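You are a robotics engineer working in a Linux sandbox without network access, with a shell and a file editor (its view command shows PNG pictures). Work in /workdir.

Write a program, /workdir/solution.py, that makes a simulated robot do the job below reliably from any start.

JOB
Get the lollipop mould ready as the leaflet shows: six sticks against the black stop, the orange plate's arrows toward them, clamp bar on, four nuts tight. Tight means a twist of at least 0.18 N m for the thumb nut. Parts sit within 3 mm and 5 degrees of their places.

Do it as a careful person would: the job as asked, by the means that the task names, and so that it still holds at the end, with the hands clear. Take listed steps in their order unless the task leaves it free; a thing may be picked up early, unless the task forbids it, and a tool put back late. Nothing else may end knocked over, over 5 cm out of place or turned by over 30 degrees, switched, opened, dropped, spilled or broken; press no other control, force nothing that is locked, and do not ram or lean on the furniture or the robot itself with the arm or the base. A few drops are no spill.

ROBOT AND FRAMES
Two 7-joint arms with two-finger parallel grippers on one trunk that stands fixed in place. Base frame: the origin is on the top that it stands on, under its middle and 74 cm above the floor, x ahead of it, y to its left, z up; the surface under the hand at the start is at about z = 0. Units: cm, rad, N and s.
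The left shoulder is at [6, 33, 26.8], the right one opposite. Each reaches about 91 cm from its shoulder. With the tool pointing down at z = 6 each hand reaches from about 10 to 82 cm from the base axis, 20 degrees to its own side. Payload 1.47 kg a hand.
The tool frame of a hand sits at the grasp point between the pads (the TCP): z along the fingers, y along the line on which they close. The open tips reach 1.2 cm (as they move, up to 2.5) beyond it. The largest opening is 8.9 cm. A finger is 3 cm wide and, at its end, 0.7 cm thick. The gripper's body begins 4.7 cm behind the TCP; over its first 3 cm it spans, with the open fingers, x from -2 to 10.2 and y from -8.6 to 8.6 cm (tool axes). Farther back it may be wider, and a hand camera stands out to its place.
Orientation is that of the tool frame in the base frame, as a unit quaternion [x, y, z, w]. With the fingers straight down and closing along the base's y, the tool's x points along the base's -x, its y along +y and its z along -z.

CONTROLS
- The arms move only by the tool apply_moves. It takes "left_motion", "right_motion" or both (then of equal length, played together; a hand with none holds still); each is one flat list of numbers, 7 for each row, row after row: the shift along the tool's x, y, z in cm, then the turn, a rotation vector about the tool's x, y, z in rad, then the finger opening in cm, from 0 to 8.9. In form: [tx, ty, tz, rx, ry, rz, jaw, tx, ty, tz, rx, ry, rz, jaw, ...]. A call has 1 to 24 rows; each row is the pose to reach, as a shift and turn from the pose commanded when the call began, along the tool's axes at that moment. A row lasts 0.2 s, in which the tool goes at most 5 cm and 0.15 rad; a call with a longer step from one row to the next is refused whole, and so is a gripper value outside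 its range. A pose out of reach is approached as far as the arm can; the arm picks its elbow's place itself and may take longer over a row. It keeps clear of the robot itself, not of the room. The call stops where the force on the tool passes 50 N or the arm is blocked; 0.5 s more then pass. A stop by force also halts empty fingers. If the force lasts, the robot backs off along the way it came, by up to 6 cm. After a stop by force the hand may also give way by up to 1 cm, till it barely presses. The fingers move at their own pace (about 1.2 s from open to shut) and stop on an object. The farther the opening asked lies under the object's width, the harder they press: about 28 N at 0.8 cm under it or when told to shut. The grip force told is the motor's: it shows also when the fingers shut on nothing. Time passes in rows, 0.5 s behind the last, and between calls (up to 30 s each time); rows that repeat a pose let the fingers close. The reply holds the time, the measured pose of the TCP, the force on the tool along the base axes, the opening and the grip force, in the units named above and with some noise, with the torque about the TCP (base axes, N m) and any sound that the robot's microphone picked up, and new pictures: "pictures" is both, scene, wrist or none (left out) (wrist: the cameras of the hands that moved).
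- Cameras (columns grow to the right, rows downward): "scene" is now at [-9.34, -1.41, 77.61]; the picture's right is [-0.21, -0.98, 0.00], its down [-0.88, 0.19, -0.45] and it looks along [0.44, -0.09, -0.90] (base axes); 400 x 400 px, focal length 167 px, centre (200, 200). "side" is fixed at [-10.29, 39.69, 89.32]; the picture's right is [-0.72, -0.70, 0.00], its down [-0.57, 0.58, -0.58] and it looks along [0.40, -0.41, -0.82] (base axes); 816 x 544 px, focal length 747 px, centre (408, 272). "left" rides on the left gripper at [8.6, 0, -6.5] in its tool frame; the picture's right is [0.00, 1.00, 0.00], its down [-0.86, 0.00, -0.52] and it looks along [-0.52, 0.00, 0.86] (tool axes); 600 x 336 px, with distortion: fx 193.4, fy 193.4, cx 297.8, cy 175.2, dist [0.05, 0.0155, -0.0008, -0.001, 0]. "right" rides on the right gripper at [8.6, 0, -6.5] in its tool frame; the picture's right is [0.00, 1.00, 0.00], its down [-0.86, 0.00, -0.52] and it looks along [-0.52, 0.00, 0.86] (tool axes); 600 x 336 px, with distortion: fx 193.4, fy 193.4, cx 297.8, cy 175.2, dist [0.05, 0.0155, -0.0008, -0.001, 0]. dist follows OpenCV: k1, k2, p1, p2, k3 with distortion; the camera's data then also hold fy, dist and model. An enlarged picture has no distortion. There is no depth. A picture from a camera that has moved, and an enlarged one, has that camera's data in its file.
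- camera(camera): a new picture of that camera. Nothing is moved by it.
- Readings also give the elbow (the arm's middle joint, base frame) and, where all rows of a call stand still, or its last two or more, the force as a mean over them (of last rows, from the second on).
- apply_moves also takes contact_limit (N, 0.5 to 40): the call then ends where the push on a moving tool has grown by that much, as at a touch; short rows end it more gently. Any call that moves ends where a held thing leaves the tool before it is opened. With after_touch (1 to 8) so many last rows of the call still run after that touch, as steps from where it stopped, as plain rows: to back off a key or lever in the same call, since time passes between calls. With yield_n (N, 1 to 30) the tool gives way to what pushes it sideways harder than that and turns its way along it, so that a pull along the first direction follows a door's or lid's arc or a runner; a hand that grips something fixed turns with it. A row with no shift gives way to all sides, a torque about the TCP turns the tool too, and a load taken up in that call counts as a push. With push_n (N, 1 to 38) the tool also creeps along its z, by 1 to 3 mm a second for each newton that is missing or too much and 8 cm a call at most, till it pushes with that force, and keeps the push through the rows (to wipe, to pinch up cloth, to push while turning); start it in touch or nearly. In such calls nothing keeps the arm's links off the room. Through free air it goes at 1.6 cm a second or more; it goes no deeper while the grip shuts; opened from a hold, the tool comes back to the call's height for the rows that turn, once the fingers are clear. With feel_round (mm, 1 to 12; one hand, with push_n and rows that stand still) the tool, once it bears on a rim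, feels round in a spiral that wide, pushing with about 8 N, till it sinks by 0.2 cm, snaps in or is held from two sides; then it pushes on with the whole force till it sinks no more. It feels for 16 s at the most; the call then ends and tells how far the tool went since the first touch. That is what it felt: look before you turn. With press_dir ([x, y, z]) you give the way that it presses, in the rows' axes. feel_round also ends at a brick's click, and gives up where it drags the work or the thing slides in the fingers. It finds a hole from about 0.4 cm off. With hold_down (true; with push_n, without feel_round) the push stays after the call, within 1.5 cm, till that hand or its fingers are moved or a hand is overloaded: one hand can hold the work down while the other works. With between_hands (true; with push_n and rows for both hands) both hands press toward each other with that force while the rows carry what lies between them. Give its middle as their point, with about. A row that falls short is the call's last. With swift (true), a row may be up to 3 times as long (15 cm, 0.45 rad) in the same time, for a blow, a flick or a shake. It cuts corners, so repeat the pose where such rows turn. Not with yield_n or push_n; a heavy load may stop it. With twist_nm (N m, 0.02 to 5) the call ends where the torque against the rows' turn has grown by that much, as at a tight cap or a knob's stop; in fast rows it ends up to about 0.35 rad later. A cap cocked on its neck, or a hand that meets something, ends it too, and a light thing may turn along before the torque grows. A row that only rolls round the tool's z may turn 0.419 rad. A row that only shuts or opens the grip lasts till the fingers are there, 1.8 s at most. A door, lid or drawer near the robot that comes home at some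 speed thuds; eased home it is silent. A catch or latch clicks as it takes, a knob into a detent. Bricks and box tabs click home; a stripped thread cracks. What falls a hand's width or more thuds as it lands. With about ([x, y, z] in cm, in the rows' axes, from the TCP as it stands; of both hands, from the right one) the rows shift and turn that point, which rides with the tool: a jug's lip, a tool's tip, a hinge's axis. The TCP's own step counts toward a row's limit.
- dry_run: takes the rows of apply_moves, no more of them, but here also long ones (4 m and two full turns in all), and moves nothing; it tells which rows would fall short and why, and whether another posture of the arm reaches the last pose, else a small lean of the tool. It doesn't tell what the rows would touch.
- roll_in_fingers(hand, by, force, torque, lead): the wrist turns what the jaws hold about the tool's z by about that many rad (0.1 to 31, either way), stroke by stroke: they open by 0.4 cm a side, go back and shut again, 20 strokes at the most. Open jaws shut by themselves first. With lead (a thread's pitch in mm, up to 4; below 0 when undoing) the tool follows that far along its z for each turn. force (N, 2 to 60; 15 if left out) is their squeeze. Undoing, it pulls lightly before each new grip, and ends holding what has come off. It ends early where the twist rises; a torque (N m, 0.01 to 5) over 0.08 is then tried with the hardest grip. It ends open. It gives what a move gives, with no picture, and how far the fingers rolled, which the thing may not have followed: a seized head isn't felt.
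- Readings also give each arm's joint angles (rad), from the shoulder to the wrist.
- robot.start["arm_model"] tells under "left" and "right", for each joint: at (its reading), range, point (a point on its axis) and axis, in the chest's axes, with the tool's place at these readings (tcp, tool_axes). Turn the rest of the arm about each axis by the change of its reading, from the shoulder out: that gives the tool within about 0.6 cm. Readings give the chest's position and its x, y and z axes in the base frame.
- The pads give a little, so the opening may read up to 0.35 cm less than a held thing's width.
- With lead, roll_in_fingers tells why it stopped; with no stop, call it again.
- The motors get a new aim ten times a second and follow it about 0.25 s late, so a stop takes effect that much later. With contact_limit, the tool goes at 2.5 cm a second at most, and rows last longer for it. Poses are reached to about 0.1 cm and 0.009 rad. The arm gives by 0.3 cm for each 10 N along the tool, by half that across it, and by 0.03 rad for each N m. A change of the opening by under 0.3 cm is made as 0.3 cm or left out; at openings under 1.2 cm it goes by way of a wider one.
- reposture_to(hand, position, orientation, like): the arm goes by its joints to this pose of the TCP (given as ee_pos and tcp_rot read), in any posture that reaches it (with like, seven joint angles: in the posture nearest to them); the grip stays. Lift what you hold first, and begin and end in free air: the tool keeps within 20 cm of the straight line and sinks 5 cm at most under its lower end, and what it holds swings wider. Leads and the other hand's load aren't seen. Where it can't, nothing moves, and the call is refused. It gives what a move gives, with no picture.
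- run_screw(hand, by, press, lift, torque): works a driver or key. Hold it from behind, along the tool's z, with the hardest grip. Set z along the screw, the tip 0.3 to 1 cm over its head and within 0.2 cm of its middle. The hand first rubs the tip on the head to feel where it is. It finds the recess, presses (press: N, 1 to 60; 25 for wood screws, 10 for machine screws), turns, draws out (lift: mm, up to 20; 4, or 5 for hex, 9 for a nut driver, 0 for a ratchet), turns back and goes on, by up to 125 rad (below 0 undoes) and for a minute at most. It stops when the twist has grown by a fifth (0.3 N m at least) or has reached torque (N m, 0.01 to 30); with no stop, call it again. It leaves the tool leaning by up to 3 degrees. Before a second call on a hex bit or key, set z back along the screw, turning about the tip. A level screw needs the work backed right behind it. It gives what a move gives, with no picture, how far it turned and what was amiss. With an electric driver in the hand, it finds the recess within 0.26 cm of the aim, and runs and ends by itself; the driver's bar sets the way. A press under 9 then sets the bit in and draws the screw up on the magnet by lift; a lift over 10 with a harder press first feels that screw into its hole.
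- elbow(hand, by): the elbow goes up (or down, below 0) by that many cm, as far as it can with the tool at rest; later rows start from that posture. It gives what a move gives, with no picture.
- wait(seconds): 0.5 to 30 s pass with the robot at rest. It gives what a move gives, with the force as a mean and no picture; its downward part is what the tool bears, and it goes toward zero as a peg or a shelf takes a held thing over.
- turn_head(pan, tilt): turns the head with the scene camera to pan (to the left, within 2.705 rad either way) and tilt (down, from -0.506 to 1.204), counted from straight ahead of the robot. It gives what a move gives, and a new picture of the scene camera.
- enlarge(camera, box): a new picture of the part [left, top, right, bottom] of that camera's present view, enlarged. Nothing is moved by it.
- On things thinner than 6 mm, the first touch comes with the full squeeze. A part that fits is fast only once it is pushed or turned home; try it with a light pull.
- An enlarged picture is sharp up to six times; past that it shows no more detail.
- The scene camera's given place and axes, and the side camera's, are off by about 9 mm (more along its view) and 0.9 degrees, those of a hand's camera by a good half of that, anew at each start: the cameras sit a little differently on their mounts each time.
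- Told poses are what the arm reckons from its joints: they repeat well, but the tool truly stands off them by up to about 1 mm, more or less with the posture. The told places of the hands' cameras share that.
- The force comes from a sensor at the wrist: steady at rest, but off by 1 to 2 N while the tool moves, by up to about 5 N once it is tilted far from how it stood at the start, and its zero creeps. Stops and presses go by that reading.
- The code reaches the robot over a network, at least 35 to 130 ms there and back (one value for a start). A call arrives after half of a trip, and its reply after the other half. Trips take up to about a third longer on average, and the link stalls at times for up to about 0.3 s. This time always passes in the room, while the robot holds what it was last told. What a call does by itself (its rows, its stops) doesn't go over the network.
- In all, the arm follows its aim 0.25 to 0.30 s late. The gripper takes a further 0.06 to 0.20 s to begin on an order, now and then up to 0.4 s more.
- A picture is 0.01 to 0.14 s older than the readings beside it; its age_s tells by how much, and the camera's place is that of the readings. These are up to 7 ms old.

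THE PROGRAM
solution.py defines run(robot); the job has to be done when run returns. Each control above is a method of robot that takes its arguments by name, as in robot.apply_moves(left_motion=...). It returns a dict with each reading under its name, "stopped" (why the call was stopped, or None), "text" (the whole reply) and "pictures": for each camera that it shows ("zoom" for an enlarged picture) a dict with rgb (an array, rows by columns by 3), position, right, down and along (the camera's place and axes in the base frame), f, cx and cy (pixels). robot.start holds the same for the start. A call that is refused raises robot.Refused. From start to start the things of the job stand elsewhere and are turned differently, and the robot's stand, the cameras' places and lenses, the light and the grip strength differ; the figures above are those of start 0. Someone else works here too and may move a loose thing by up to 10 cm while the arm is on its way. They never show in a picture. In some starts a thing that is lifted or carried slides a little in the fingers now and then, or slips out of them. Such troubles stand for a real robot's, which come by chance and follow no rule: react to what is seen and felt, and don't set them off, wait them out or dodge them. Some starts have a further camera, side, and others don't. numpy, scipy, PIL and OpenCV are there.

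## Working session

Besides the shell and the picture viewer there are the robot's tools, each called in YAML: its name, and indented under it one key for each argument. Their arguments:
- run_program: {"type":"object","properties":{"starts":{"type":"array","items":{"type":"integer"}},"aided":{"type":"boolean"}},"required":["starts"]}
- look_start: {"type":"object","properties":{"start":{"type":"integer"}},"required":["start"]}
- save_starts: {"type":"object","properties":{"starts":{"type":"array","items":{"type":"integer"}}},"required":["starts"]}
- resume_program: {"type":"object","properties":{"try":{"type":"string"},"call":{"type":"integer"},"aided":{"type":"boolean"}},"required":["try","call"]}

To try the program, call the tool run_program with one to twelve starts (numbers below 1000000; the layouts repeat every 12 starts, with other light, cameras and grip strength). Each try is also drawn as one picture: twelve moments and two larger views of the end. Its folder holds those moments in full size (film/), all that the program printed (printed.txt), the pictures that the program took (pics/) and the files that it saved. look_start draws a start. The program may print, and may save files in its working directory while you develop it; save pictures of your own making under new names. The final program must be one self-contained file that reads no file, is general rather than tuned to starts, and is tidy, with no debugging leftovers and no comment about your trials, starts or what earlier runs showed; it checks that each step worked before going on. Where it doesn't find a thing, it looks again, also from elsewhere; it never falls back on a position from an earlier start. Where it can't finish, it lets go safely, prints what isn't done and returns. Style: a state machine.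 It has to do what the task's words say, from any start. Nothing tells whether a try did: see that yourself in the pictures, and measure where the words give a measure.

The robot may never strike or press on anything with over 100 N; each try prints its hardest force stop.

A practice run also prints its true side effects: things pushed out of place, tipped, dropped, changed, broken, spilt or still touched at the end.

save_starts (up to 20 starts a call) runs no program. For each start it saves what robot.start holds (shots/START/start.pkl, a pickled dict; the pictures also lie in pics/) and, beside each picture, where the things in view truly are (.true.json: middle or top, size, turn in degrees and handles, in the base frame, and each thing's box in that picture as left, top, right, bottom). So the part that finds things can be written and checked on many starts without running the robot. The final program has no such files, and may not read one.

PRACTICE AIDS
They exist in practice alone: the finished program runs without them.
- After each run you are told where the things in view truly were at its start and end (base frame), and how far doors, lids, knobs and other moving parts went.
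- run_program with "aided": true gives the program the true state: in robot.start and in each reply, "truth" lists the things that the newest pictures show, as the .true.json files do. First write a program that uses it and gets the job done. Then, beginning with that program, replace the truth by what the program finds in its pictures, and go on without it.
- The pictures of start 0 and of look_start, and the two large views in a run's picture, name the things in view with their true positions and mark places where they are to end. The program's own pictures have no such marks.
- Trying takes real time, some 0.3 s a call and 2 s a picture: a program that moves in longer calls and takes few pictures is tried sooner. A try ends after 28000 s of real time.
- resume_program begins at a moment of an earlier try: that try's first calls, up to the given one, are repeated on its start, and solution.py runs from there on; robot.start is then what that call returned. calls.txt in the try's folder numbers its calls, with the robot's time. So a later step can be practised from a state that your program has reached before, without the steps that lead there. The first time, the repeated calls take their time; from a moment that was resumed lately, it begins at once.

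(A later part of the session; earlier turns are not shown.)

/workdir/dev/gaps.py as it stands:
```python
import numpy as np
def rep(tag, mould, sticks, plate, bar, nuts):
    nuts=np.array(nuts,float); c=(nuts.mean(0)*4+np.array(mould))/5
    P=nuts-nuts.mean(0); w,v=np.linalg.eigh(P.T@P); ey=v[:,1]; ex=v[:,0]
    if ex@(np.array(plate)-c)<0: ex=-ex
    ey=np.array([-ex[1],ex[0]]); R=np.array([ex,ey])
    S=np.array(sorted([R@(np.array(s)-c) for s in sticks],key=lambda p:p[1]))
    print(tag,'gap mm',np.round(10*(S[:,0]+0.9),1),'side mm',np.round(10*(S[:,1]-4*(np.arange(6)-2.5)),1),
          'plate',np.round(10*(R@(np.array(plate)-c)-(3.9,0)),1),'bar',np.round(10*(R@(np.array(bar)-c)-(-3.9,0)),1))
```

run_program:
  starts: [240,241,242,243,244,245,246,247,248,249,250,251]

```text
start 240: the program ran to its end; ended at 1041 s after 721 calls; force stops 0; side effects: none; picture: runs/069_start240/film.png
truly, at the start (base frame, cm): lollipop mould base middle [18.7, -8.5, 2.0], turned -91.0 degrees; lollipop stick middle [32.4, 24.1, 1.9], turned -80.0 degrees; lollipop stick middle [33.0, 20.6, 1.9], turned -80.0 degrees; lollipop stick middle [33.7, 17.0, 1.9], turned -80.0 degrees; lollipop stick middle [34.3, 13.5, 1.9], turned -80.0 degrees; lollipop stick middle [34.9, 9.9, 1.9], turned -80.0 degrees; lollipop stick middle [35.6, 6.4, 1.9], turned -80.0 degrees; mould top plate middle [31.6, -43.6, 1.9], turned -114.0 degrees; clamp bar middle [24.3, -40.3, 1.8], turned -114.0 degrees; thumb nut middle [30.4, 30.5, 0.8], turned -100.0 degrees; thumb nut middle [16.9, 14.9, 0.8], turned -102.0 degrees; thumb nut middle [19.2, 9.8, 0.8], turned -81.0 degrees; thumb nut middle [35.3, -2.0, 0.8], turned -116.0 degrees; mould leaflet middle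 [52.0, -7.2, 13.3], turned -90.0 degrees; blue plug middle [25.6, 88.5, 0.6], turned -90.0 degrees; stick rest middle [34.0, 15.2, 1.1], turned -80.0 degrees
truly, at the end (base frame, cm): lollipop mould base middle [20.0, -8.3, 2.0], turned -85.0 degrees; lollipop stick middle [19.1, -10.4, 2.0], turned -85.0 degrees; lollipop stick middle [19.7, -18.3, 2.0], turned -85.0 degrees; lollipop stick middle [19.4, -14.3, 2.0], turned -85.0 degrees; lollipop stick middle [18.7, -6.4, 2.0], turned -85.0 degrees; lollipop stick middle [18.1, 1.7, 2.0], turned -85.0 degrees; lollipop stick middle [18.4, -2.4, 2.0], turned -85.0 degrees; mould top plate middle [23.7, -7.9, 2.5], turned -85.0 degrees; clamp bar middle [16.0, -8.6, 2.6], turned -85.0 degrees; thumb nut middle [17.0, -21.6, 3.7], turned 132.0 degrees; thumb nut middle [14.8, 4.5, 3.7], turned -171.0 degrees; thumb nut middle [24.7, -21.0, 3.7], turned -147.0 degrees; thumb nut middle [22.6, 5.1, 3.7], turned -154.0 degrees; milk powder tub middle [63.5, -62.0, 4.8], turned -90.0 degrees; plate rest middle [27.9, -42.0, 0.7], turned -114.0 degrees; blue plug middle [25.6, 88.5, 0.6], turned -90.0 degrees
stick 1: it stands 1.6 mm off the stop
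stick 2: it stands 1.4 mm off the stop
The mould is ready.

start 241: the program ran to its end; ended at 997 s after 674 calls; force stops 0; side effects: none; picture: runs/069_start241/film.png
truly, at the start (base frame, cm): lollipop mould base middle [18.7, -3.6, 2.0], turned -100.0 degrees; lollipop stick middle [34.6, 24.9, 1.9], turned -89.0 degrees; lollipop stick middle [34.7, 21.3, 1.9], turned -89.0 degrees; lollipop stick middle [34.7, 17.7, 1.9], turned -89.0 degrees; lollipop stick middle [34.8, 14.1, 1.9], turned -89.0 degrees; lollipop stick middle [34.8, 10.5, 1.9], turned -89.0 degrees; lollipop stick middle [34.9, 6.9, 1.9], turned -89.0 degrees; mould top plate middle [29.8, -41.0, 1.9], turned -108.0 degrees; clamp bar middle [22.2, -38.5, 1.8], turned -108.0 degrees; thumb nut middle [14.8, 25.9, 0.8], turned -57.0 degrees; thumb nut middle [29.8, 30.9, 0.8], turned -88.0 degrees; thumb nut middle [25.6, 24.6, 0.8], turned -109.0 degrees; thumb nut middle [23.6, 16.7, 0.8], turned -103.0 degrees; sprinkles tub middle [63.5, 47.0, 4.8], turned -90.0 degrees; mould leaflet middle [60.7, -4.7, 13.3], turned -85.0 degrees; cocoa butter tub middle [63.5, 28.5, 4.8], turned -90.0 degrees
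truly, at the end (base frame, cm): lollipop mould base middle [18.5, -3.5, 2.0], turned -101.0 degrees; lollipop stick middle [18.5, 2.6, 2.0], turned -101.0 degrees; lollipop stick middle [19.2, 6.5, 2.0], turned -100.0 degrees; lollipop stick middle [17.8, -1.3, 2.0], turned -101.0 degrees; lollipop stick middle [17.1, -5.2, 2.0], turned -100.0 degrees; lollipop stick middle [16.3, -9.1, 2.0], turned -101.0 degrees; lollipop stick middle [15.6, -13.2, 2.0], turned -101.0 degrees; mould top plate middle [22.1, -4.1, 2.5], turned -100.0 degrees; clamp bar middle [14.5, -2.7, 2.6], turned 80.0 degrees; thumb nut middle [16.8, 10.1, 3.7], turned -158.0 degrees; thumb nut middle [12.1, -15.6, 3.7], turned 161.0 degrees; thumb nut middle [19.7, -17.0, 3.7], turned -162.0 degrees; thumb nut middle [24.5, 8.7, 3.7], turned -129.0 degrees; milk powder tub middle [63.5, -57.0, 4.8], turned -90.0 degrees; plate rest middle [26.0, -39.7, 0.7], turned -108.0 degrees; sprinkles tub middle [63.5, 47.0, 4.8], turned -90.0 degrees
nut 1: the fingers did not get hold of it
The mould is ready.

start 242: the program ran to its end; ended at 1181 s after 764 calls; force stops 0; side effects: none; picture: runs/069_start242/film.png
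truly, at the start (base frame, cm): lollipop mould base middle [20.2, -4.6, 2.0], turned -99.0 degrees; lollipop stick middle [33.5, 34.6, 1.9], turned -66.0 degrees; lollipop stick middle [35.0, 31.3, 1.9], turned -66.0 degrees; lollipop stick middle [36.4, 27.9, 1.9], turned -66.0 degrees; lollipop stick middle [37.8, 24.6, 1.9], turned -66.0 degrees; lollipop stick middle [39.3, 21.3, 1.9], turned -66.0 degrees; lollipop stick middle [40.7, 18.0, 1.9], turned -66.0 degrees; mould top plate middle [26.8, -40.6, 1.9], turned -96.0 degrees; clamp bar middle [18.8, -39.8, 1.8], turned -96.0 degrees; thumb nut middle [22.5, 35.5, 0.8], turned -94.0 degrees; thumb nut middle [25.0, 26.0, 0.8], turned -106.0 degrees; thumb nut middle [15.7, 15.8, 0.8], turned -50.0 degrees; thumb nut middle [26.0, 17.5, 0.8], turned -89.0 degrees; mould leaflet middle [60.3, -3.2, 13.3], turned -95.0 degrees; stick rest middle [37.1, 26.2, 1.1], turned -66.0 degrees; sprinkles tub middle [63.5, 47.0, 4.8], turned -90.0 degrees
truly, at the end (base frame, cm): lollipop mould base middle [20.0, -4.6, 2.0], turned -99.0 degrees; lollipop stick middle [19.3, -2.5, 2.0], turned -99.0 degrees; lollipop stick middle [19.9, 1.5, 2.0], turned -99.0 degrees; lollipop stick middle [20.5, 5.5, 2.0], turned -99.0 degrees; lollipop stick middle [17.5, -14.3, 2.0], turned -99.0 degrees; lollipop stick middle [18.1, -10.4, 2.0], turned -98.0 degrees; lollipop stick middle [18.7, -6.5, 2.0], turned -99.0 degrees; mould top plate middle [23.7, -5.1, 2.5], turned -98.0 degrees; clamp bar middle [16.0, -4.0, 2.6], turned 81.0 degrees; thumb nut middle [21.7, -18.1, 3.7], turned -158.0 degrees; thumb nut middle [14.0, -16.9, 3.7], turned 129.0 degrees; thumb nut middle [18.0, 9.0, 3.7], turned 153.0 degrees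; thumb nut middle [25.7, 7.8, 3.7], turned -151.0 degrees; milk powder tub middle [63.5, -57.0, 4.8], turned -90.0 degrees; sprinkles tub middle [63.5, 47.0, 4.8], turned -90.0 degrees; plate rest middle [22.8, -40.2, 0.7], turned -96.0 degrees
nut 3: the left hand did not arrive: stopped in row 1 (left hand): the held thing left the tool; the commanded pose is now the measured one
The mould is ready.

start 243: the program ran to its end; ended at 1110 s after 742 calls; force stops 0; side effects: none; picture: runs/069_start243/film.png
truly, at the start (base frame, cm): lollipop mould base middle [14.6, -11.2, 2.0], turned -92.0 degrees; lollipop stick middle [33.9, 24.5, 1.9], turned -98.0 degrees; lollipop stick middle [33.4, 21.0, 1.9], turned -98.0 degrees; lollipop stick middle [32.8, 17.4, 1.9], turned -98.0 degrees; lollipop stick middle [32.3, 13.8, 1.9], turned -98.0 degrees; lollipop stick middle [31.8, 10.3, 1.9], turned -98.0 degrees; lollipop stick middle [31.3, 6.7, 1.9], turned -98.0 degrees; mould top plate middle [31.3, -45.2, 1.9], turned -82.0 degrees; clamp bar middle [23.3, -46.3, 1.8], turned -82.0 degrees; thumb nut middle [22.8, 28.1, 0.8], turned -113.0 degrees; thumb nut middle [6.0, 11.8, 0.8], turned -51.0 degrees; thumb nut middle [14.7, 9.2, 0.8], turned -101.0 degrees; thumb nut middle [21.6, 9.3, 0.8], turned -98.0 degrees; mould leaflet middle [50.2, -9.6, 13.3], turned -90.0 degrees; sprinkles tub middle [58.5, 42.0, 4.8], turned -90.0 degrees; cocoa butter tub middle [58.5, 23.5, 4.8], turned -90.0 degrees
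truly, at the end (base frame, cm): lollipop mould base middle [18.0, -9.4, 2.0], turned -78.0 degrees; lollipop stick middle [15.7, -3.7, 2.0], turned -78.0 degrees; lollipop stick middle [19.0, -19.4, 2.0], turned -78.0 degrees; lollipop stick middle [18.2, -15.5, 2.0], turned -78.0 degrees; lollipop stick middle [17.4, -11.6, 2.0], turned -78.0 degrees; lollipop stick middle [16.5, -7.6, 2.0], turned -78.0 degrees; lollipop stick middle [14.9, 0.2, 2.0], turned -78.0 degrees; mould top plate middle [21.7, -8.5, 2.5], turned -78.0 degrees; clamp bar middle [14.0, -10.1, 2.6], turned 102.0 degrees; thumb nut middle [11.3, 2.6, 3.7], turned 178.0 degrees; thumb nut middle [24.3, -21.4, 3.7], turned -64.0 degrees; thumb nut middle [16.7, -23.0, 3.7], turned -157.0 degrees; thumb nut middle [19.0, 4.2, 3.7], turned -123.0 degrees; milk powder tub middle [58.5, -62.0, 4.8], turned -90.0 degrees; plate rest middle [27.3, -45.7, 0.7], turned -82.0 degrees; icing sugar tub middle [58.5, -43.5, 4.8], turned -90.0 degrees
nut 4: the fingers did not get hold of it
The mould is ready.

start 244: the program ran to its end; ended at 1015 s after 683 calls; force stops 0; side effects: none; picture: runs/069_start244/film.png
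truly, at the start (base frame, cm): lollipop mould base middle [19.2, -13.4, 2.0], turned -92.0 degrees; lollipop stick middle [33.6, 25.3, 1.9], turned -79.0 degrees; lollipop stick middle [34.3, 21.8, 1.9], turned -79.0 degrees; lollipop stick middle [35.0, 18.2, 1.9], turned -79.0 degrees; lollipop stick middle [35.7, 14.7, 1.9], turned -79.0 degrees; lollipop stick middle [36.3, 11.2, 1.9], turned -79.0 degrees; lollipop stick middle [37.0, 7.6, 1.9], turned -79.0 degrees; mould top plate middle [30.7, -51.8, 1.9], turned -102.0 degrees; clamp bar middle [22.9, -50.2, 1.8], turned -102.0 degrees; thumb nut middle [17.9, 25.0, 0.8], turned -103.0 degrees; thumb nut middle [14.8, 12.9, 0.8], turned -93.0 degrees; thumb nut middle [20.2, 14.3, 0.8], turned -62.0 degrees; thumb nut middle [36.0, -6.7, 0.8], turned -59.0 degrees; stick rest middle [35.3, 16.4, 1.1], turned -79.0 degrees; cocoa butter tub middle [63.5, 18.5, 4.8], turned -90.0 degrees; mould leaflet middle [55.5, -14.9, 13.3], turned -88.0 degrees
truly, at the end (base frame, cm): lollipop mould base middle [20.6, -12.3, 2.0], turned -80.0 degrees; lollipop stick middle [21.3, -22.3, 2.0], turned -80.0 degrees; lollipop stick middle [20.6, -18.4, 2.0], turned -80.0 degrees; lollipop stick middle [17.9, -2.6, 2.0], turned -80.0 degrees; lollipop stick middle [18.6, -6.5, 2.0], turned -80.0 degrees; lollipop stick middle [19.2, -10.5, 2.0], turned -80.0 degrees; lollipop stick middle [19.9, -14.5, 2.0], turned -80.0 degrees; mould top plate middle [24.3, -11.7, 2.5], turned -80.0 degrees; clamp bar middle [16.6, -13.0, 2.6], turned 100.0 degrees; thumb nut middle [14.4, -0.1, 3.7], turned -138.0 degrees; thumb nut middle [26.5, -24.6, 3.7], turned -92.0 degrees; thumb nut middle [18.8, -25.9, 3.7], turned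 -91.0 degrees; thumb nut middle [22.1, 1.2, 3.7], turned -87.0 degrees; plate rest middle [26.8, -51.0, 0.7], turned -102.0 degrees; milk powder tub middle [63.5, -67.0, 4.8], turned -90.0 degrees; icing sugar tub middle [63.5, -48.5, 4.8], turned -90.0 degrees
The mould is ready.

start 245: the program ran to its end; ended at 1225 s after 842 calls; force stops 0; side effects: none; picture: runs/069_start245/film.png
truly, at the start (base frame, cm): lollipop mould base middle [15.8, -3.9, 2.0], turned -85.0 degrees; lollipop stick middle [32.7, 27.2, 1.9], turned -95.0 degrees; lollipop stick middle [32.3, 23.6, 1.9], turned -95.0 degrees; lollipop stick middle [32.0, 20.0, 1.9], turned -95.0 degrees; lollipop stick middle [31.7, 16.4, 1.9], turned -95.0 degrees; lollipop stick middle [31.4, 12.9, 1.9], turned -95.0 degrees; lollipop stick middle [31.1, 9.3, 1.9], turned -95.0 degrees; mould top plate middle [30.1, -38.1, 1.9], turned -79.0 degrees; clamp bar middle [22.2, -39.6, 1.8], turned -79.0 degrees; thumb nut middle [29.3, 33.9, 0.8], turned -98.0 degrees; thumb nut middle [6.6, 14.8, 0.8], turned -87.0 degrees; thumb nut middle [12.5, 15.6, 0.8], turned -117.0 degrees; thumb nut middle [21.8, 18.6, 0.8], turned -94.0 degrees; mould leaflet middle [51.9, -6.2, 13.3], turned -87.0 degrees; sprinkles tub middle [58.5, 47.0, 4.8], turned -90.0 degrees; cocoa butter tub middle [58.5, 28.5, 4.8], turned -90.0 degrees
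truly, at the end (base frame, cm): lollipop mould base middle [15.7, -4.0, 2.0], turned -84.0 degrees; lollipop stick middle [13.7, 5.9, 2.0], turned -84.0 degrees; lollipop stick middle [15.6, -14.0, 2.0], turned -84.0 degrees; lollipop stick middle [15.2, -10.1, 2.0], turned -85.0 degrees; lollipop stick middle [14.1, 1.9, 2.0], turned 96.0 degrees; lollipop stick middle [14.8, -6.1, 2.0], turned -85.0 degrees; lollipop stick middle [14.5, -2.1, 2.0], turned 96.0 degrees; mould top plate middle [19.4, -3.5, 2.5], turned -84.0 degrees; clamp bar middle [11.6, -4.3, 2.6], turned -85.0 degrees; thumb nut middle [18.2, 9.4, 3.7], turned 164.0 degrees; thumb nut middle [10.4, 8.7, 3.7], turned -140.0 degrees; thumb nut middle [20.7, -16.6, 3.7], turned -121.0 degrees; thumb nut middle [12.9, -17.4, 3.7], turned -144.0 degrees; milk powder tub middle [58.5, -57.0, 4.8], turned -90.0 degrees; sprinkles tub middle [58.5, 47.0, 4.8], turned -90.0 degrees; plate rest middle [26.2, -38.9, 0.7], turned -79.0 degrees
stick 3: it slipped out of the fingers
stick 4: the left hand did not arrive: stopped in row 5 (left hand): the held thing left the tool; the commanded pose is now the measured one
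stick 6: it is not where it was seen
clamp bar: it slipped out of the fingers
The mould is ready.

start 246: the program ran to its end; ended at 1029 s after 663 calls; force stops 0; side effects: none; picture: runs/069_start246/film.png
truly, at the start (base frame, cm): lollipop mould base middle [26.2, -8.7, 2.0], turned -85.0 degrees; lollipop stick middle [33.5, 28.1, 1.9], turned -90.0 degrees; lollipop stick middle [33.5, 24.5, 1.9], turned -90.0 degrees; lollipop stick middle [33.5, 20.9, 1.9], turned -90.0 degrees; lollipop stick middle [33.5, 17.3, 1.9], turned -90.0 degrees; lollipop stick middle [33.5, 13.7, 1.9], turned -90.0 degrees; lollipop stick middle [33.5, 10.1, 1.9], turned -90.0 degrees; mould top plate middle [27.4, -41.4, 1.9], turned -85.0 degrees; clamp bar middle [19.5, -42.1, 1.8], turned -85.0 degrees; thumb nut middle [13.0, 24.0, 0.8], turned -103.0 degrees; thumb nut middle [14.6, 17.3, 0.8], turned -93.0 degrees; thumb nut middle [14.6, 11.6, 0.8], turned -82.0 degrees; thumb nut middle [25.2, 12.9, 0.8], turned -116.0 degrees; mould leaflet middle [55.1, -9.4, 13.3], turned -74.0 degrees; sprinkles tub middle [63.5, 42.0, 4.8], turned -90.0 degrees; stick rest middle [33.5, 19.0, 1.1], turned -90.0 degrees
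truly, at the end (base frame, cm): lollipop mould base middle [26.2, -8.6, 2.0], turned -85.0 degrees; lollipop stick middle [24.3, 1.2, 2.0], turned -85.0 degrees; lollipop stick middle [26.0, -18.7, 2.0], turned -85.0 degrees; lollipop stick middle [25.6, -14.8, 2.0], turned -85.0 degrees; lollipop stick middle [25.3, -10.7, 2.0], turned -85.0 degrees; lollipop stick middle [24.9, -6.8, 2.0], turned -85.0 degrees; lollipop stick middle [24.6, -2.8, 2.0], turned -85.0 degrees; mould top plate middle [29.9, -8.3, 2.5], turned -85.0 degrees; clamp bar middle [22.1, -9.0, 2.6], turned -85.0 degrees; thumb nut middle [21.0, 4.1, 3.7], turned -99.0 degrees; thumb nut middle [31.0, -21.4, 3.7], turned -159.0 degrees; thumb nut middle [23.2, -22.0, 3.7], turned -90.0 degrees; thumb nut middle [28.8, 4.7, 3.7], turned -177.0 degrees; milk powder tub middle [63.5, -62.0, 4.8], turned -90.0 degrees; blue plug middle [25.6, 88.5, 0.6], turned -90.0 degrees; plate rest middle [23.5, -41.7, 0.7], turned -85.0 degrees
The mould is ready.

start 247: the program ran to its end; ended at 1055 s after 695 calls; force stops 0; side effects: none; picture: runs/069_start247/film.png
truly, at the start (base frame, cm): lollipop mould base middle [25.3, -9.9, 2.0], turned -83.0 degrees; lollipop stick middle [37.6, 29.6, 1.9], turned -82.0 degrees; lollipop stick middle [38.1, 26.1, 1.9], turned -82.0 degrees; lollipop stick middle [38.6, 22.5, 1.9], turned -82.0 degrees; lollipop stick middle [39.1, 18.9, 1.9], turned -82.0 degrees; lollipop stick middle [39.6, 15.4, 1.9], turned -82.0 degrees; lollipop stick middle [40.2, 11.8, 1.9], turned -82.0 degrees; mould top plate middle [28.8, -45.8, 1.9], turned -66.0 degrees; clamp bar middle [21.5, -49.0, 1.8], turned -66.0 degrees; thumb nut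 middle [21.2, 32.1, 0.8], turned -63.0 degrees; thumb nut middle [23.3, 23.8, 0.8], turned -66.0 degrees; thumb nut middle [20.3, 14.7, 0.8], turned -99.0 degrees; thumb nut middle [22.0, 9.7, 0.8], turned -69.0 degrees; mould leaflet middle [61.8, -10.2, 13.3], turned -93.0 degrees; sprinkles tub middle [68.5, 42.0, 4.8], turned -90.0 degrees; stick rest middle [38.9, 20.6, 1.1], turned -82.0 degrees
truly, at the end (base frame, cm): lollipop mould base middle [25.2, -10.0, 2.0], turned -82.0 degrees; lollipop stick middle [22.8, -0.2, 2.0], turned -82.0 degrees; lollipop stick middle [23.3, -4.1, 2.0], turned -83.0 degrees; lollipop stick middle [23.8, -8.1, 2.0], turned -82.0 degrees; lollipop stick middle [24.4, -12.1, 2.0], turned -82.0 degrees; lollipop stick middle [24.9, -16.1, 2.0], turned -83.0 degrees; lollipop stick middle [25.4, -20.0, 2.0], turned -83.0 degrees; mould top plate middle [28.8, -9.4, 2.5], turned -83.0 degrees; clamp bar middle [21.0, -10.5, 2.6], turned -82.0 degrees; thumb nut middle [19.4, 2.5, 3.7], turned -115.0 degrees; thumb nut middle [30.6, -22.5, 3.7], turned -98.0 degrees; thumb nut middle [22.8, -23.5, 3.7], turned -118.0 degrees; thumb nut middle [27.1, 3.5, 3.7], turned -102.0 degrees; plate rest middle [25.1, -47.4, 0.7], turned -66.0 degrees; blue plug middle [30.7, 88.5, 0.6], turned -90.0 degrees; milk powder tub middle [68.5, -62.0, 4.8], turned -90.0 degrees
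The mould is ready.

start 248: the program ran to its end; ended at 1058 s after 694 calls; force stops 0; side effects: none; picture: runs/069_start248/film.png
truly, at the start (base frame, cm): lollipop mould base middle [25.6, -6.0, 2.0], turned -100.0 degrees; lollipop stick middle [32.8, 32.1, 1.9], turned -85.0 degrees; lollipop stick middle [33.1, 28.5, 1.9], turned -85.0 degrees; lollipop stick middle [33.4, 24.9, 1.9], turned -85.0 degrees; lollipop stick middle [33.8, 21.3, 1.9], turned -85.0 degrees; lollipop stick middle [34.1, 17.7, 1.9], turned -85.0 degrees; lollipop stick middle [34.4, 14.1, 1.9], turned -85.0 degrees; mould top plate middle [34.1, -41.4, 1.9], turned -103.0 degrees; clamp bar middle [26.3, -39.5, 1.8], turned -103.0 degrees; thumb nut middle [12.7, 24.6, 0.8], turned -109.0 degrees; thumb nut middle [21.2, 29.1, 0.8], turned -104.0 degrees; thumb nut middle [12.7, 13.5, 0.8], turned -100.0 degrees; thumb nut middle [24.7, 15.7, 0.8], turned -99.0 degrees; mould leaflet middle [52.1, -2.5, 13.3], turned -92.0 degrees; stick rest middle [33.6, 23.0, 1.1], turned -85.0 degrees; sprinkles tub middle [63.5, 47.0, 4.8], turned -90.0 degrees
truly, at the end (base frame, cm): lollipop mould base middle [25.5, -6.1, 2.0], turned -100.0 degrees; lollipop stick middle [26.3, 4.0, 2.0], turned -100.0 degrees; lollipop stick middle [25.5, 0.1, 2.0], turned -100.0 degrees; lollipop stick middle [22.7, -15.7, 2.0], turned -100.0 degrees; lollipop stick middle [23.4, -11.8, 2.0], turned -100.0 degrees; lollipop stick middle [24.1, -7.8, 2.0], turned -100.0 degrees; lollipop stick middle [24.8, -3.8, 2.0], turned -100.0 degrees; mould top plate middle [29.2, -6.8, 2.5], turned -100.0 degrees; clamp bar middle [21.5, -5.3, 2.6], turned -100.0 degrees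; thumb nut middle [23.8, 7.6, 3.7], turned -89.0 degrees; thumb nut middle [26.8, -19.6, 3.7], turned -153.0 degrees; thumb nut middle [19.2, -18.2, 3.7], turned -138.0 degrees; thumb nut middle [31.5, 6.2, 3.7], turned -95.0 degrees; milk powder tub middle [63.5, -57.0, 4.8], turned -90.0 degrees; plate rest middle [30.2, -40.5, 0.7], turned -103.0 degrees; sprinkles tub middle [63.5, 47.0, 4.8], turned -90.0 degrees
stick 4: the left hand did not arrive: stopped in row 2 (left hand): the held thing left the tool; the commanded pose is now the measured one
The mould is ready.

start 249: the program ran to its end; ended at 1085 s after 701 calls; force stops 0; side effects: none; picture: runs/069_start249/film.png
truly, at the start (base frame, cm): lollipop mould base middle [23.3, -8.5, 2.0], turned -82.0 degrees; lollipop stick middle [38.3, 22.6, 1.9], turned -62.0 degrees; lollipop stick middle [40.0, 19.5, 1.9], turned -62.0 degrees; lollipop stick middle [41.7, 16.3, 1.9], turned -62.0 degrees; lollipop stick middle [43.4, 13.1, 1.9], turned -62.0 degrees; lollipop stick middle [45.0, 9.9, 1.9], turned -62.0 degrees; lollipop stick middle [46.7, 6.7, 1.9], turned -62.0 degrees; mould top plate middle [28.1, -45.3, 1.9], turned -66.0 degrees; clamp bar middle [20.8, -48.5, 1.8], turned -66.0 degrees; thumb nut middle [20.9, 28.6, 0.8], turned -85.0 degrees; thumb nut middle [24.5, 18.0, 0.8], turned -94.0 degrees; thumb nut middle [17.5, 16.0, 0.8], turned -62.0 degrees; thumb nut middle [24.8, 10.4, 0.8], turned -84.0 degrees; mould leaflet middle [65.5, -8.4, 13.3], turned -96.0 degrees; stick rest middle [42.5, 14.6, 1.1], turned -62.0 degrees; cocoa butter tub middle [68.5, 23.5, 4.8], turned -90.0 degrees
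truly, at the end (base frame, cm): lollipop mould base middle [23.1, -8.4, 2.0], turned -83.0 degrees; lollipop stick middle [23.3, -18.5, 2.0], turned -83.0 degrees; lollipop stick middle [22.8, -14.5, 2.0], turned -83.0 degrees; lollipop stick middle [22.3, -10.6, 2.0], turned -83.0 degrees; lollipop stick middle [21.9, -6.6, 2.0], turned -83.0 degrees; lollipop stick middle [21.4, -2.6, 2.0], turned -83.0 degrees; lollipop stick middle [20.9, 1.3, 2.0], turned -83.0 degrees; mould top plate middle [26.8, -8.0, 2.5], turned -83.0 degrees; clamp bar middle [19.1, -8.9, 2.6], turned 97.0 degrees; thumb nut middle [17.5, 4.1, 3.7], turned -135.0 degrees; thumb nut middle [20.7, -21.9, 3.7], turned -137.0 degrees; thumb nut middle [28.4, -21.0, 3.7], turned -129.0 degrees; thumb nut middle [25.2, 5.0, 3.7], turned -118.0 degrees; plate rest middle [24.4, -46.9, 0.7], turned -66.0 degrees; blue plug middle [30.6, 88.5, 0.6], turned -90.0 degrees; milk powder tub middle [68.5, -62.0, 4.8], turned -90.0 degrees
stick 3: the left hand did not arrive: stopped in row 2 (left hand): the held thing left the tool; the commanded pose is now the measured one
The mould is ready.

start 250: the program ran to its end; ended at 998 s after 696 calls; force stops 0; side effects: none; picture: runs/069_start250/film.png
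truly, at the start (base frame, cm): lollipop mould base middle [20.1, 14.7, 2.0], turned -96.0 degrees; lollipop stick middle [35.8, 55.6, 1.9], turned -94.0 degrees; lollipop stick middle [35.5, 52.0, 1.9], turned -94.0 degrees; lollipop stick middle [35.3, 48.4, 1.9], turned -94.0 degrees; lollipop stick middle [35.0, 44.9, 1.9], turned -94.0 degrees; lollipop stick middle [34.7, 41.3, 1.9], turned -94.0 degrees; lollipop stick middle [34.5, 37.7, 1.9], turned -94.0 degrees; mould top plate middle [22.0, -18.9, 1.9], turned -91.0 degrees; clamp bar middle [14.0, -18.9, 1.8], turned -91.0 degrees; thumb nut middle [19.0, 48.4, 0.8], turned -73.0 degrees; thumb nut middle [16.7, 35.5, 0.8], turned -68.0 degrees; thumb nut middle [18.9, 42.1, 0.8], turned -109.0 degrees; thumb nut middle [31.7, 25.3, 0.8], turned -88.0 degrees; mould leaflet middle [52.8, 18.1, 13.3], turned -92.0 degrees; stick rest middle [35.1, 46.6, 1.1], turned -94.0 degrees; cocoa butter tub middle [63.5, 48.5, 4.8], turned -90.0 degrees
truly, at the end (base frame, cm): lollipop mould base middle [20.5, 11.8, 2.0], turned -102.0 degrees; lollipop stick middle [20.6, 17.9, 2.0], turned 78.0 degrees; lollipop stick middle [19.8, 14.0, 2.0], turned 78.0 degrees; lollipop stick middle [19.0, 10.1, 2.0], turned 78.0 degrees; lollipop stick middle [18.2, 6.2, 2.0], turned -102.0 degrees; lollipop stick middle [17.4, 2.2, 2.0], turned -102.0 degrees; lollipop stick middle [21.4, 21.8, 2.0], turned 78.0 degrees; mould top plate middle [24.1, 11.1, 2.5], turned -102.0 degrees; clamp bar middle [16.4, 12.6, 2.6], turned -102.0 degrees; thumb nut middle [21.4, -1.8, 3.7], turned 174.0 degrees; thumb nut middle [19.1, 25.5, 3.7], turned -99.0 degrees; thumb nut middle [13.8, -0.2, 3.7], turned 153.0 degrees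; thumb nut middle [26.7, 23.9, 3.7], turned -126.0 degrees; stick rest middle [35.1, 46.8, 1.1], turned -94.0 degrees; sprinkles tub middle [63.5, 67.0, 4.8], turned -90.0 degrees; cocoa butter tub middle [63.5, 48.5, 4.8], turned -90.0 degrees
The mould is ready.

start 251: the program ran to its end; ended at 1098 s after 728 calls; force stops 0; side effects: none; picture: runs/069_start251/film.png
truly, at the start (base frame, cm): lollipop mould base middle [25.6, -10.1, 2.0], turned -81.0 degrees; lollipop stick middle [42.0, 15.6, 1.9], turned -78.0 degrees; lollipop stick middle [42.7, 12.1, 1.9], turned -78.0 degrees; lollipop stick middle [43.5, 8.6, 1.9], turned -78.0 degrees; lollipop stick middle [44.2, 5.0, 1.9], turned -78.0 degrees; lollipop stick middle [44.9, 1.5, 1.9], turned -78.0 degrees; lollipop stick middle [45.7, -2.0, 1.9], turned -78.0 degrees; mould top plate middle [43.0, -44.8, 1.9], turned -111.0 degrees; clamp bar middle [35.6, -41.9, 1.8], turned -111.0 degrees; thumb nut middle [16.9, 29.6, 0.8], turned -85.0 degrees; thumb nut middle [35.9, 22.2, 0.8], turned -52.0 degrees; thumb nut middle [24.7, 13.5, 0.8], turned -102.0 degrees; thumb nut middle [33.1, 10.7, 0.8], turned -89.0 degrees; mould leaflet middle [63.9, -6.9, 13.3], turned -89.0 degrees; stick rest middle [43.8, 6.7, 1.1], turned -78.0 degrees; cocoa butter tub middle [68.5, 23.5, 4.8], turned -90.0 degrees
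truly, at the end (base frame, cm): lollipop mould base middle [25.5, -10.1, 2.0], turned -80.0 degrees; lollipop stick middle [24.2, -8.2, 2.0], turned -80.0 degrees; lollipop stick middle [24.8, -12.2, 2.0], turned -80.0 degrees; lollipop stick middle [25.6, -16.1, 2.0], turned -80.0 degrees; lollipop stick middle [26.3, -20.1, 2.0], turned -80.0 degrees; lollipop stick middle [23.6, -4.3, 2.0], turned -80.0 degrees; lollipop stick middle [22.8, -0.4, 2.0], turned -80.0 degrees; mould top plate middle [29.2, -9.4, 2.5], turned -80.0 degrees; clamp bar middle [21.5, -10.8, 2.6], turned -80.0 degrees; thumb nut middle [19.2, 2.1, 3.7], turned -104.0 degrees; thumb nut middle [31.4, -22.3, 3.7], turned -140.0 degrees; thumb nut middle [23.8, -23.7, 3.7], turned -129.0 degrees; thumb nut middle [26.9, 3.5, 3.7], turned -146.0 degrees; plate rest middle [39.3, -43.3, 0.7], turned -111.0 degrees; milk powder tub middle [68.5, -62.0, 4.8], turned -90.0 degrees; icing sugar tub middle [68.5, -43.5, 4.8], turned -90.0 degrees
stick 6: it stands 1.6 mm off the stop
The mould is ready.
```

```bash
cd /workdir && cp solution.py solution_v069.py && cd dev && python3 - <<'E'
from gaps import rep
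rep(240,(20.0,-8.3),[(19.1,-10.4),(19.7,-18.3),(19.4,-14.3),(18.7,-6.4),(18.1,1.7),(18.4,-2.4)],(23.7,-7.9),(16.0,-8.6),[(17.0,-21.6),(14.8,4.5),(24.7,-21.0),(22.6,5.1)])
rep(241,(18.5,-3.5),[(18.5,2.6),(19.2,6.5),(17.8,-1.3),(17.1,-5.2),(16.3,-9.1),(15.6,-13.2)],(22.1,-4.1),(14.5,-2.7),[(16.8,10.1),(12.1,-15.6),(19.7,-17.0),(24.5,8.7)])
rep(242,(20.0,-4.6),[(19.3,-2.5),(19.9,1.5),(20.5,5.5),(17.5,-14.3),(18.1,-10.4),(18.7,-6.5)],(23.7,-5.1),(16.0,-4.0),[(21.7,-18.1),(14.0,-16.9),(18.0,9.0),(25.7,7.8)])
rep(243,(18.0,-9.4),[(15.7,-3.7),(19.0,-19.4),(18.2,-15.5),(17.4,-11.6),(16.5,-7.6),(14.9,0.2)],(21.7,-8.5),(14.0,-10.1),[(11.3,2.6),(24.3,-21.4),(16.7,-23.0),(19.0,4.2)])
rep(244,(20.6,-12.3),[(21.3,-22.3),(20.6,-18.4),(17.9,-2.6),(18.6,-6.5),(19.2,-10.5),(19.9,-14.5)],(24.3,-11.7),(16.6,-13.0),[(14.4,-0.1),(26.5,-24.6),(18.8,-25.9),(22.1,1.2)])
rep(245,(15.7,-4.0),[(13.7,5.9),(15.6,-14.0),(15.2,-10.1),(14.1,1.9),(14.8,-6.1),(14.5,-2.1)],(19.4,-3.5),(11.6,-4.3),[(18.2,9.4),(10.4,8.7),(20.7,-16.6),(12.9,-17.4)])
rep(246,(26.2,-8.6),[(24.3,1.2),(26.0,-18.7),(25.6,-14.8),(25.3,-10.7),(24.9,-6.8),(24.6,-2.8)],(29.9,-8.3),(22.1,-9.0),[(21.0,4.1),(31.0,-21.4),(23.2,-22.0),(28.8,4.7)])
rep(247,(25.2,-10.0),[(22.8,-0.2),(23.3,-4.1),(23.8,-8.1),(24.4,-12.1),(24.9,-16.1),(25.4,-20.0)],(28.8,-9.4),(21.0,-10.5),[(19.4,2.5),(30.6,-22.5),(22.8,-23.5),(27.1,3.5)])
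rep(248,(25.5,-6.1),[(26.3,4.0),(25.5,0.1),(22.7,-15.7),(23.4,-11.8),(24.1,-7.8),(24.8,-3.8)],(29.2,-6.8),(21.5,-5.3),[(23.8,7.6),(26.8,-19.6),(19.2,-18.2),(31.5,6.2)])
rep(249,(23.1,-8.4),[(23.3,-18.5),(22.8,-14.5),(22.3,-10.6),(21.9,-6.6),(21.4,-2.6),(20.9,1.3)],(26.8,-8.0),(19.1,-8.9),[(17.5,4.1),(20.7,-21.9),(28.4,-21.0),(25.2,5.0)])
rep(250,(20.5,11.8),[(20.6,17.9),(19.8,14.0),(19.0,10.1),(18.2,6.2),(17.4,2.2),(21.4,21.8)],(24.1,11.1),(16.4,12.6),[(21.4,-1.8),(19.1,25.5),(13.8,-0.2),(26.7,23.9)])
rep(251,(25.5,-10.1),[(24.2,-8.2),(24.8,-12.2),(25.6,-16.1),(26.3,-20.1),(23.6,-4.3),(22.8,-0.4)],(29.2,-9.4),(21.5,-10.8),[(19.2,2.1),(31.4,-22.3),(23.8,-23.7),(26.9,3.5)])
E
cat endstate.py | head -30; ls /workdir/runs/069_start240/pics | tail -5; ls /workdir/runs/069_start240/film
```

```text
240 gap mm [-0.5 -0.2  0.1 -0.6 -0.3  0.1] side mm [ 0.   0.2 -0.7 -0.5 -0.4  0.7] plate [-0.   0.4] bar [ 0.6 -0.2]
241 gap mm [-0.  -0.6  0.2 -0.  -0.3 -0.5] side mm [-0.7  0.9  0.7  0.3 -0.1 -0.5] plate [-0.7  0.6] bar [0.1 0.5]
242 gap mm [ 0.3  0.3  0.3  0.1 -0.  -0.2] side mm [ 0.1 -0.4 -1.  -0.5 -0.1  0.4] plate [-0.4  0.5] bar [-0.2 -0.4]
243 gap mm [-0.3 -0.1 -0.  -0.6 -0.5 -0.3] side mm [-0.2 -0.4 -0.6  0.4  0.2  0. ] plate [0.4 1. ] bar [-0.2  1. ]
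244 gap mm [ 0.3 -0.  -0.4 -0.5  0.3 -0. ] side mm [ 0.4  0.1 -0.3  0.3  0.7  0.4] plate [-0.3 -0.1] bar [-0.4  0. ]
245 gap mm [-0.4 -0.6 -0.8  0.  -0.1 -0.3] side mm [ 0.2 -0.6 -0.4 -0.3 -0.1  0.1] plate [-0.5  1.1] bar [-0.9  0.6]
246 gap mm [ 0.1 -0.6 -0.1 -0.8 -0.4 -0. ] side mm [-0.2 -1.   0.1 -0.7 -0.6 -0.5] plate [-0.3  0.1] bar [-0.6 -0.2]
247 gap mm [-0.4 -0.2  0.1 -0.6 -0.3 -0.1] side mm [ 0.4 -0.3  0.   0.4  0.8  0.1] plate [-0.7  1. ] bar [-1.5  0.3]
248 gap mm [-0.  -0.1 -0.2 -0.4 -0.5  0.5] side mm [ 0.  -0.4  0.2  0.9  0.5  0.3] plate [ 0.2 -0.9] bar [-0.3  0.2]
249 gap mm [-0.2 -0.2 -0.4  0.5  0.5  0.3] side mm [-0.2  0.1 -0.6 -0.4 -0.1 -0.8] plate [-0.5 -0.3] bar [-0.1  0.2]
250 gap mm [ 0.  -0.2 -0.2 -0.3 -0.3 -0.3] side mm [-0.3  0.5  0.3  0.1 -0.  -0.2] plate [-0.3  0.4] bar [-0.7 -0.4]
251 gap mm [ 1.   1.  -0.1  0.9  1.7  0.6] side mm [-0.1  0.5  0.3  0.7  0.2 -0. ] plate [0.  0.2] bar [-0.2 -0.2]
import sys,pickle,numpy as np
for r in sys.argv[1:]:
    V=pickle.load(open(r+'/views.pkl','rb'))
    last={}
    out=[]
    for v in V[::-1]:
        T=v['truth']
        if not T: continue
        m=[t for t in T if 'mould base' in t['name']]
        st=[t for t in T if 'lollipop stick' in t['name']]
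        if m and len(st)==6:
            m=m[0]; a=np.radians(m['yaw']+90); R=np.array([[np.cos(a),np.sin(a)],[-np.sin(a),np.cos(a)]])
            P=sorted([(*(R@(np.array(t['centre'])-m['centre'])[:2]),t['centre'][2]) for t in st],key=lambda p:p[1])
            print(r[-8:],v['tag'],'X',np.round([p[0] for p in P],2),'Y',np.round([p[1] for p in P],2),'z',[p[2] for p in P]); break
774_zoom.png
777_zoom.json
777_zoom.png
778_zoom.json
778_zoom.png
00_0s.png
01_38s.png
02_86s.png
03_125s.png
04_174s.png
05_240s.png
06_372s.png
07_516s.png
08_639s.png
09_748s.png
10_924s.png
11_1041s.png
```

```bash
cd /workdir && python3 - <<'E'
import glob,cv2,numpy as np
ims=[]
for s in range(240,252):
    F=sorted(glob.glob(f'runs/069_start{s}/pics/*_zoom.png'),key=lambda f:int(f.split('/')[-1].split('_')[0]))
    im=cv2.resize(cv2.imread(F[-2]),(560,314)); cv2.putText(im,str(s),(6,22),0,0.7,(255,255,255),2); ims.append(im)
cv2.imwrite('dev/end069.png',np.vstack([np.hstack(ims[i:i+3]) for i in range(0,12,3)]))
E
```

```text
(no output)
```

View /workdir/dev/end069.png

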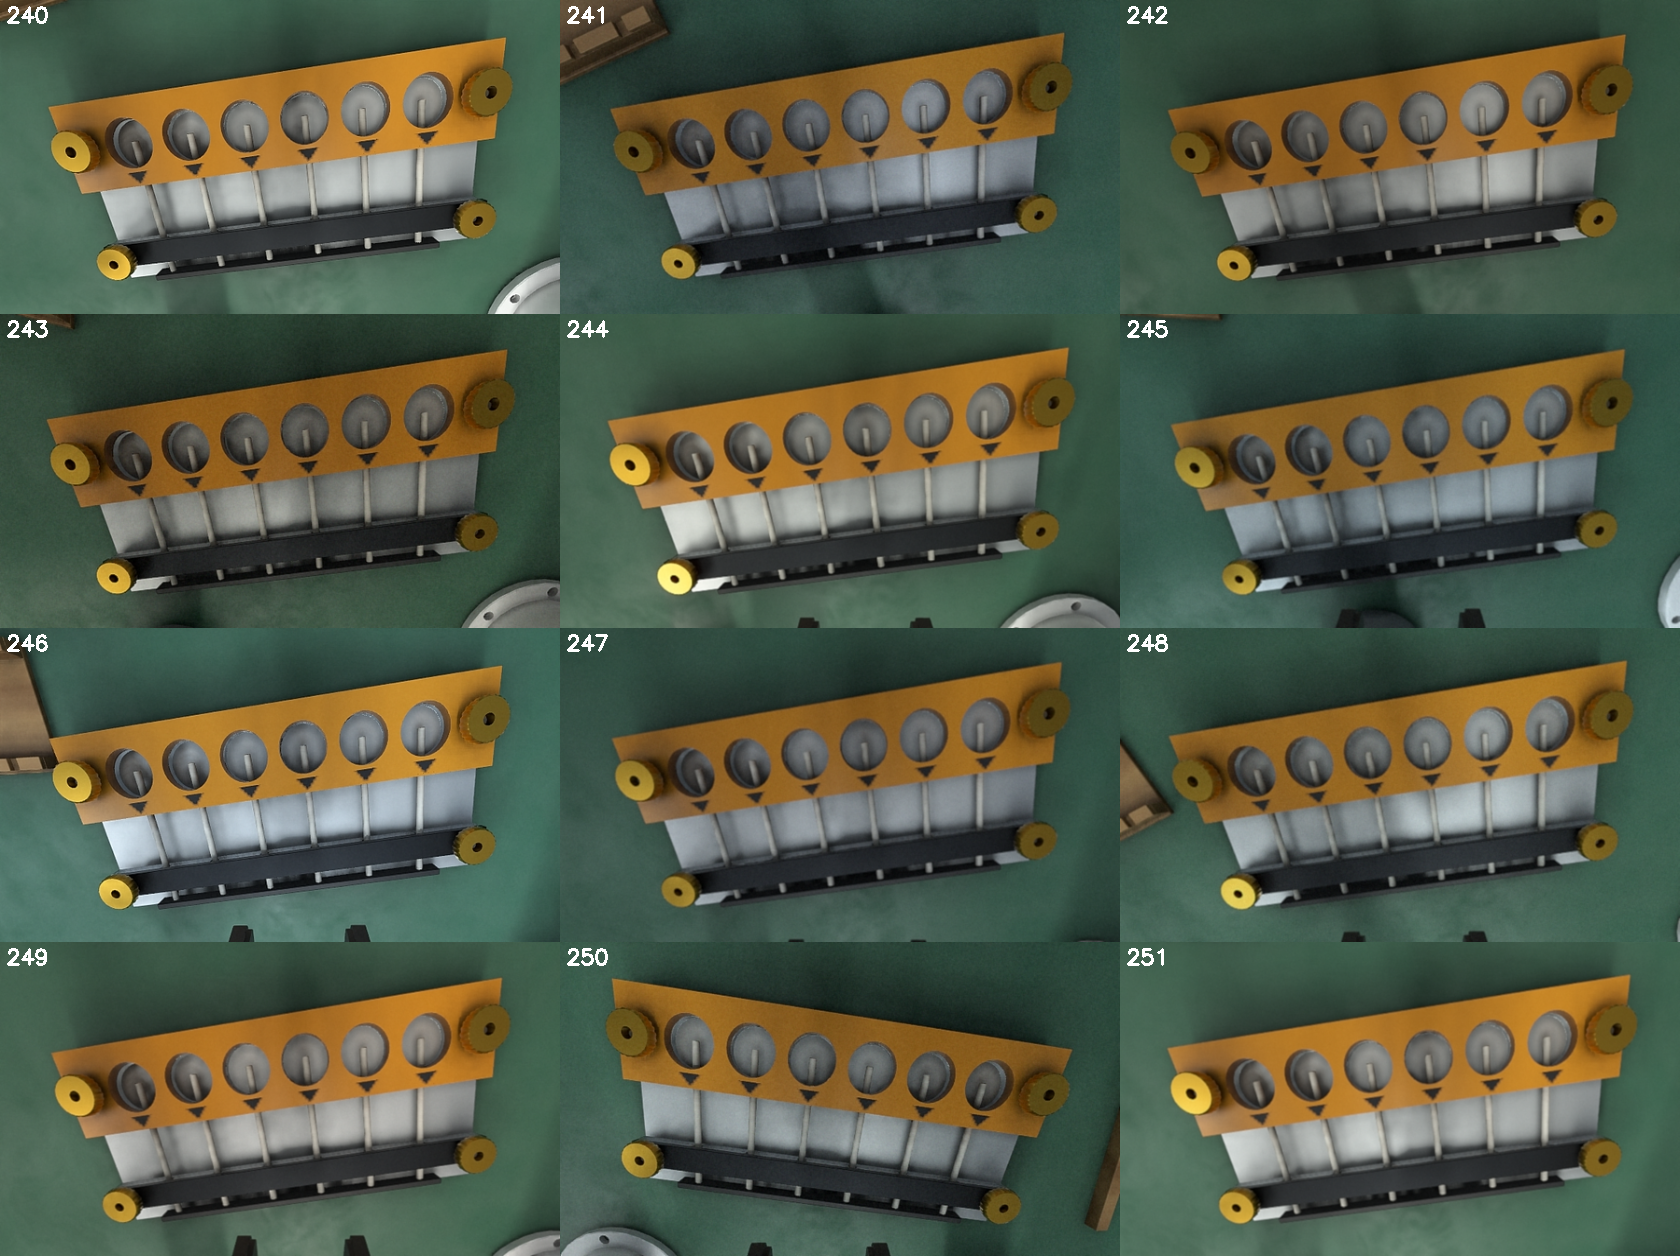

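```bash
cd /workdir && cmp solution.py solution_v069.py && echo identical && wc -l solution.py && python3 -m py_compile solution.py && echo compiles && grep -nE "^import|^from|open\(|truth|pickle|imwrite|\.save\(" solution.py
```

```text
identical
1978 solution.py
compiles
5:from functools import cached_property
6:from itertools import islice, product
8:import cv2
9:import numpy as np
10:from scipy.ndimage import gaussian_filter1d, map_coordinates, maximum_filter1d
11:from scipy.optimize import least_squares
12:from scipy.spatial.transform import Rotation
```

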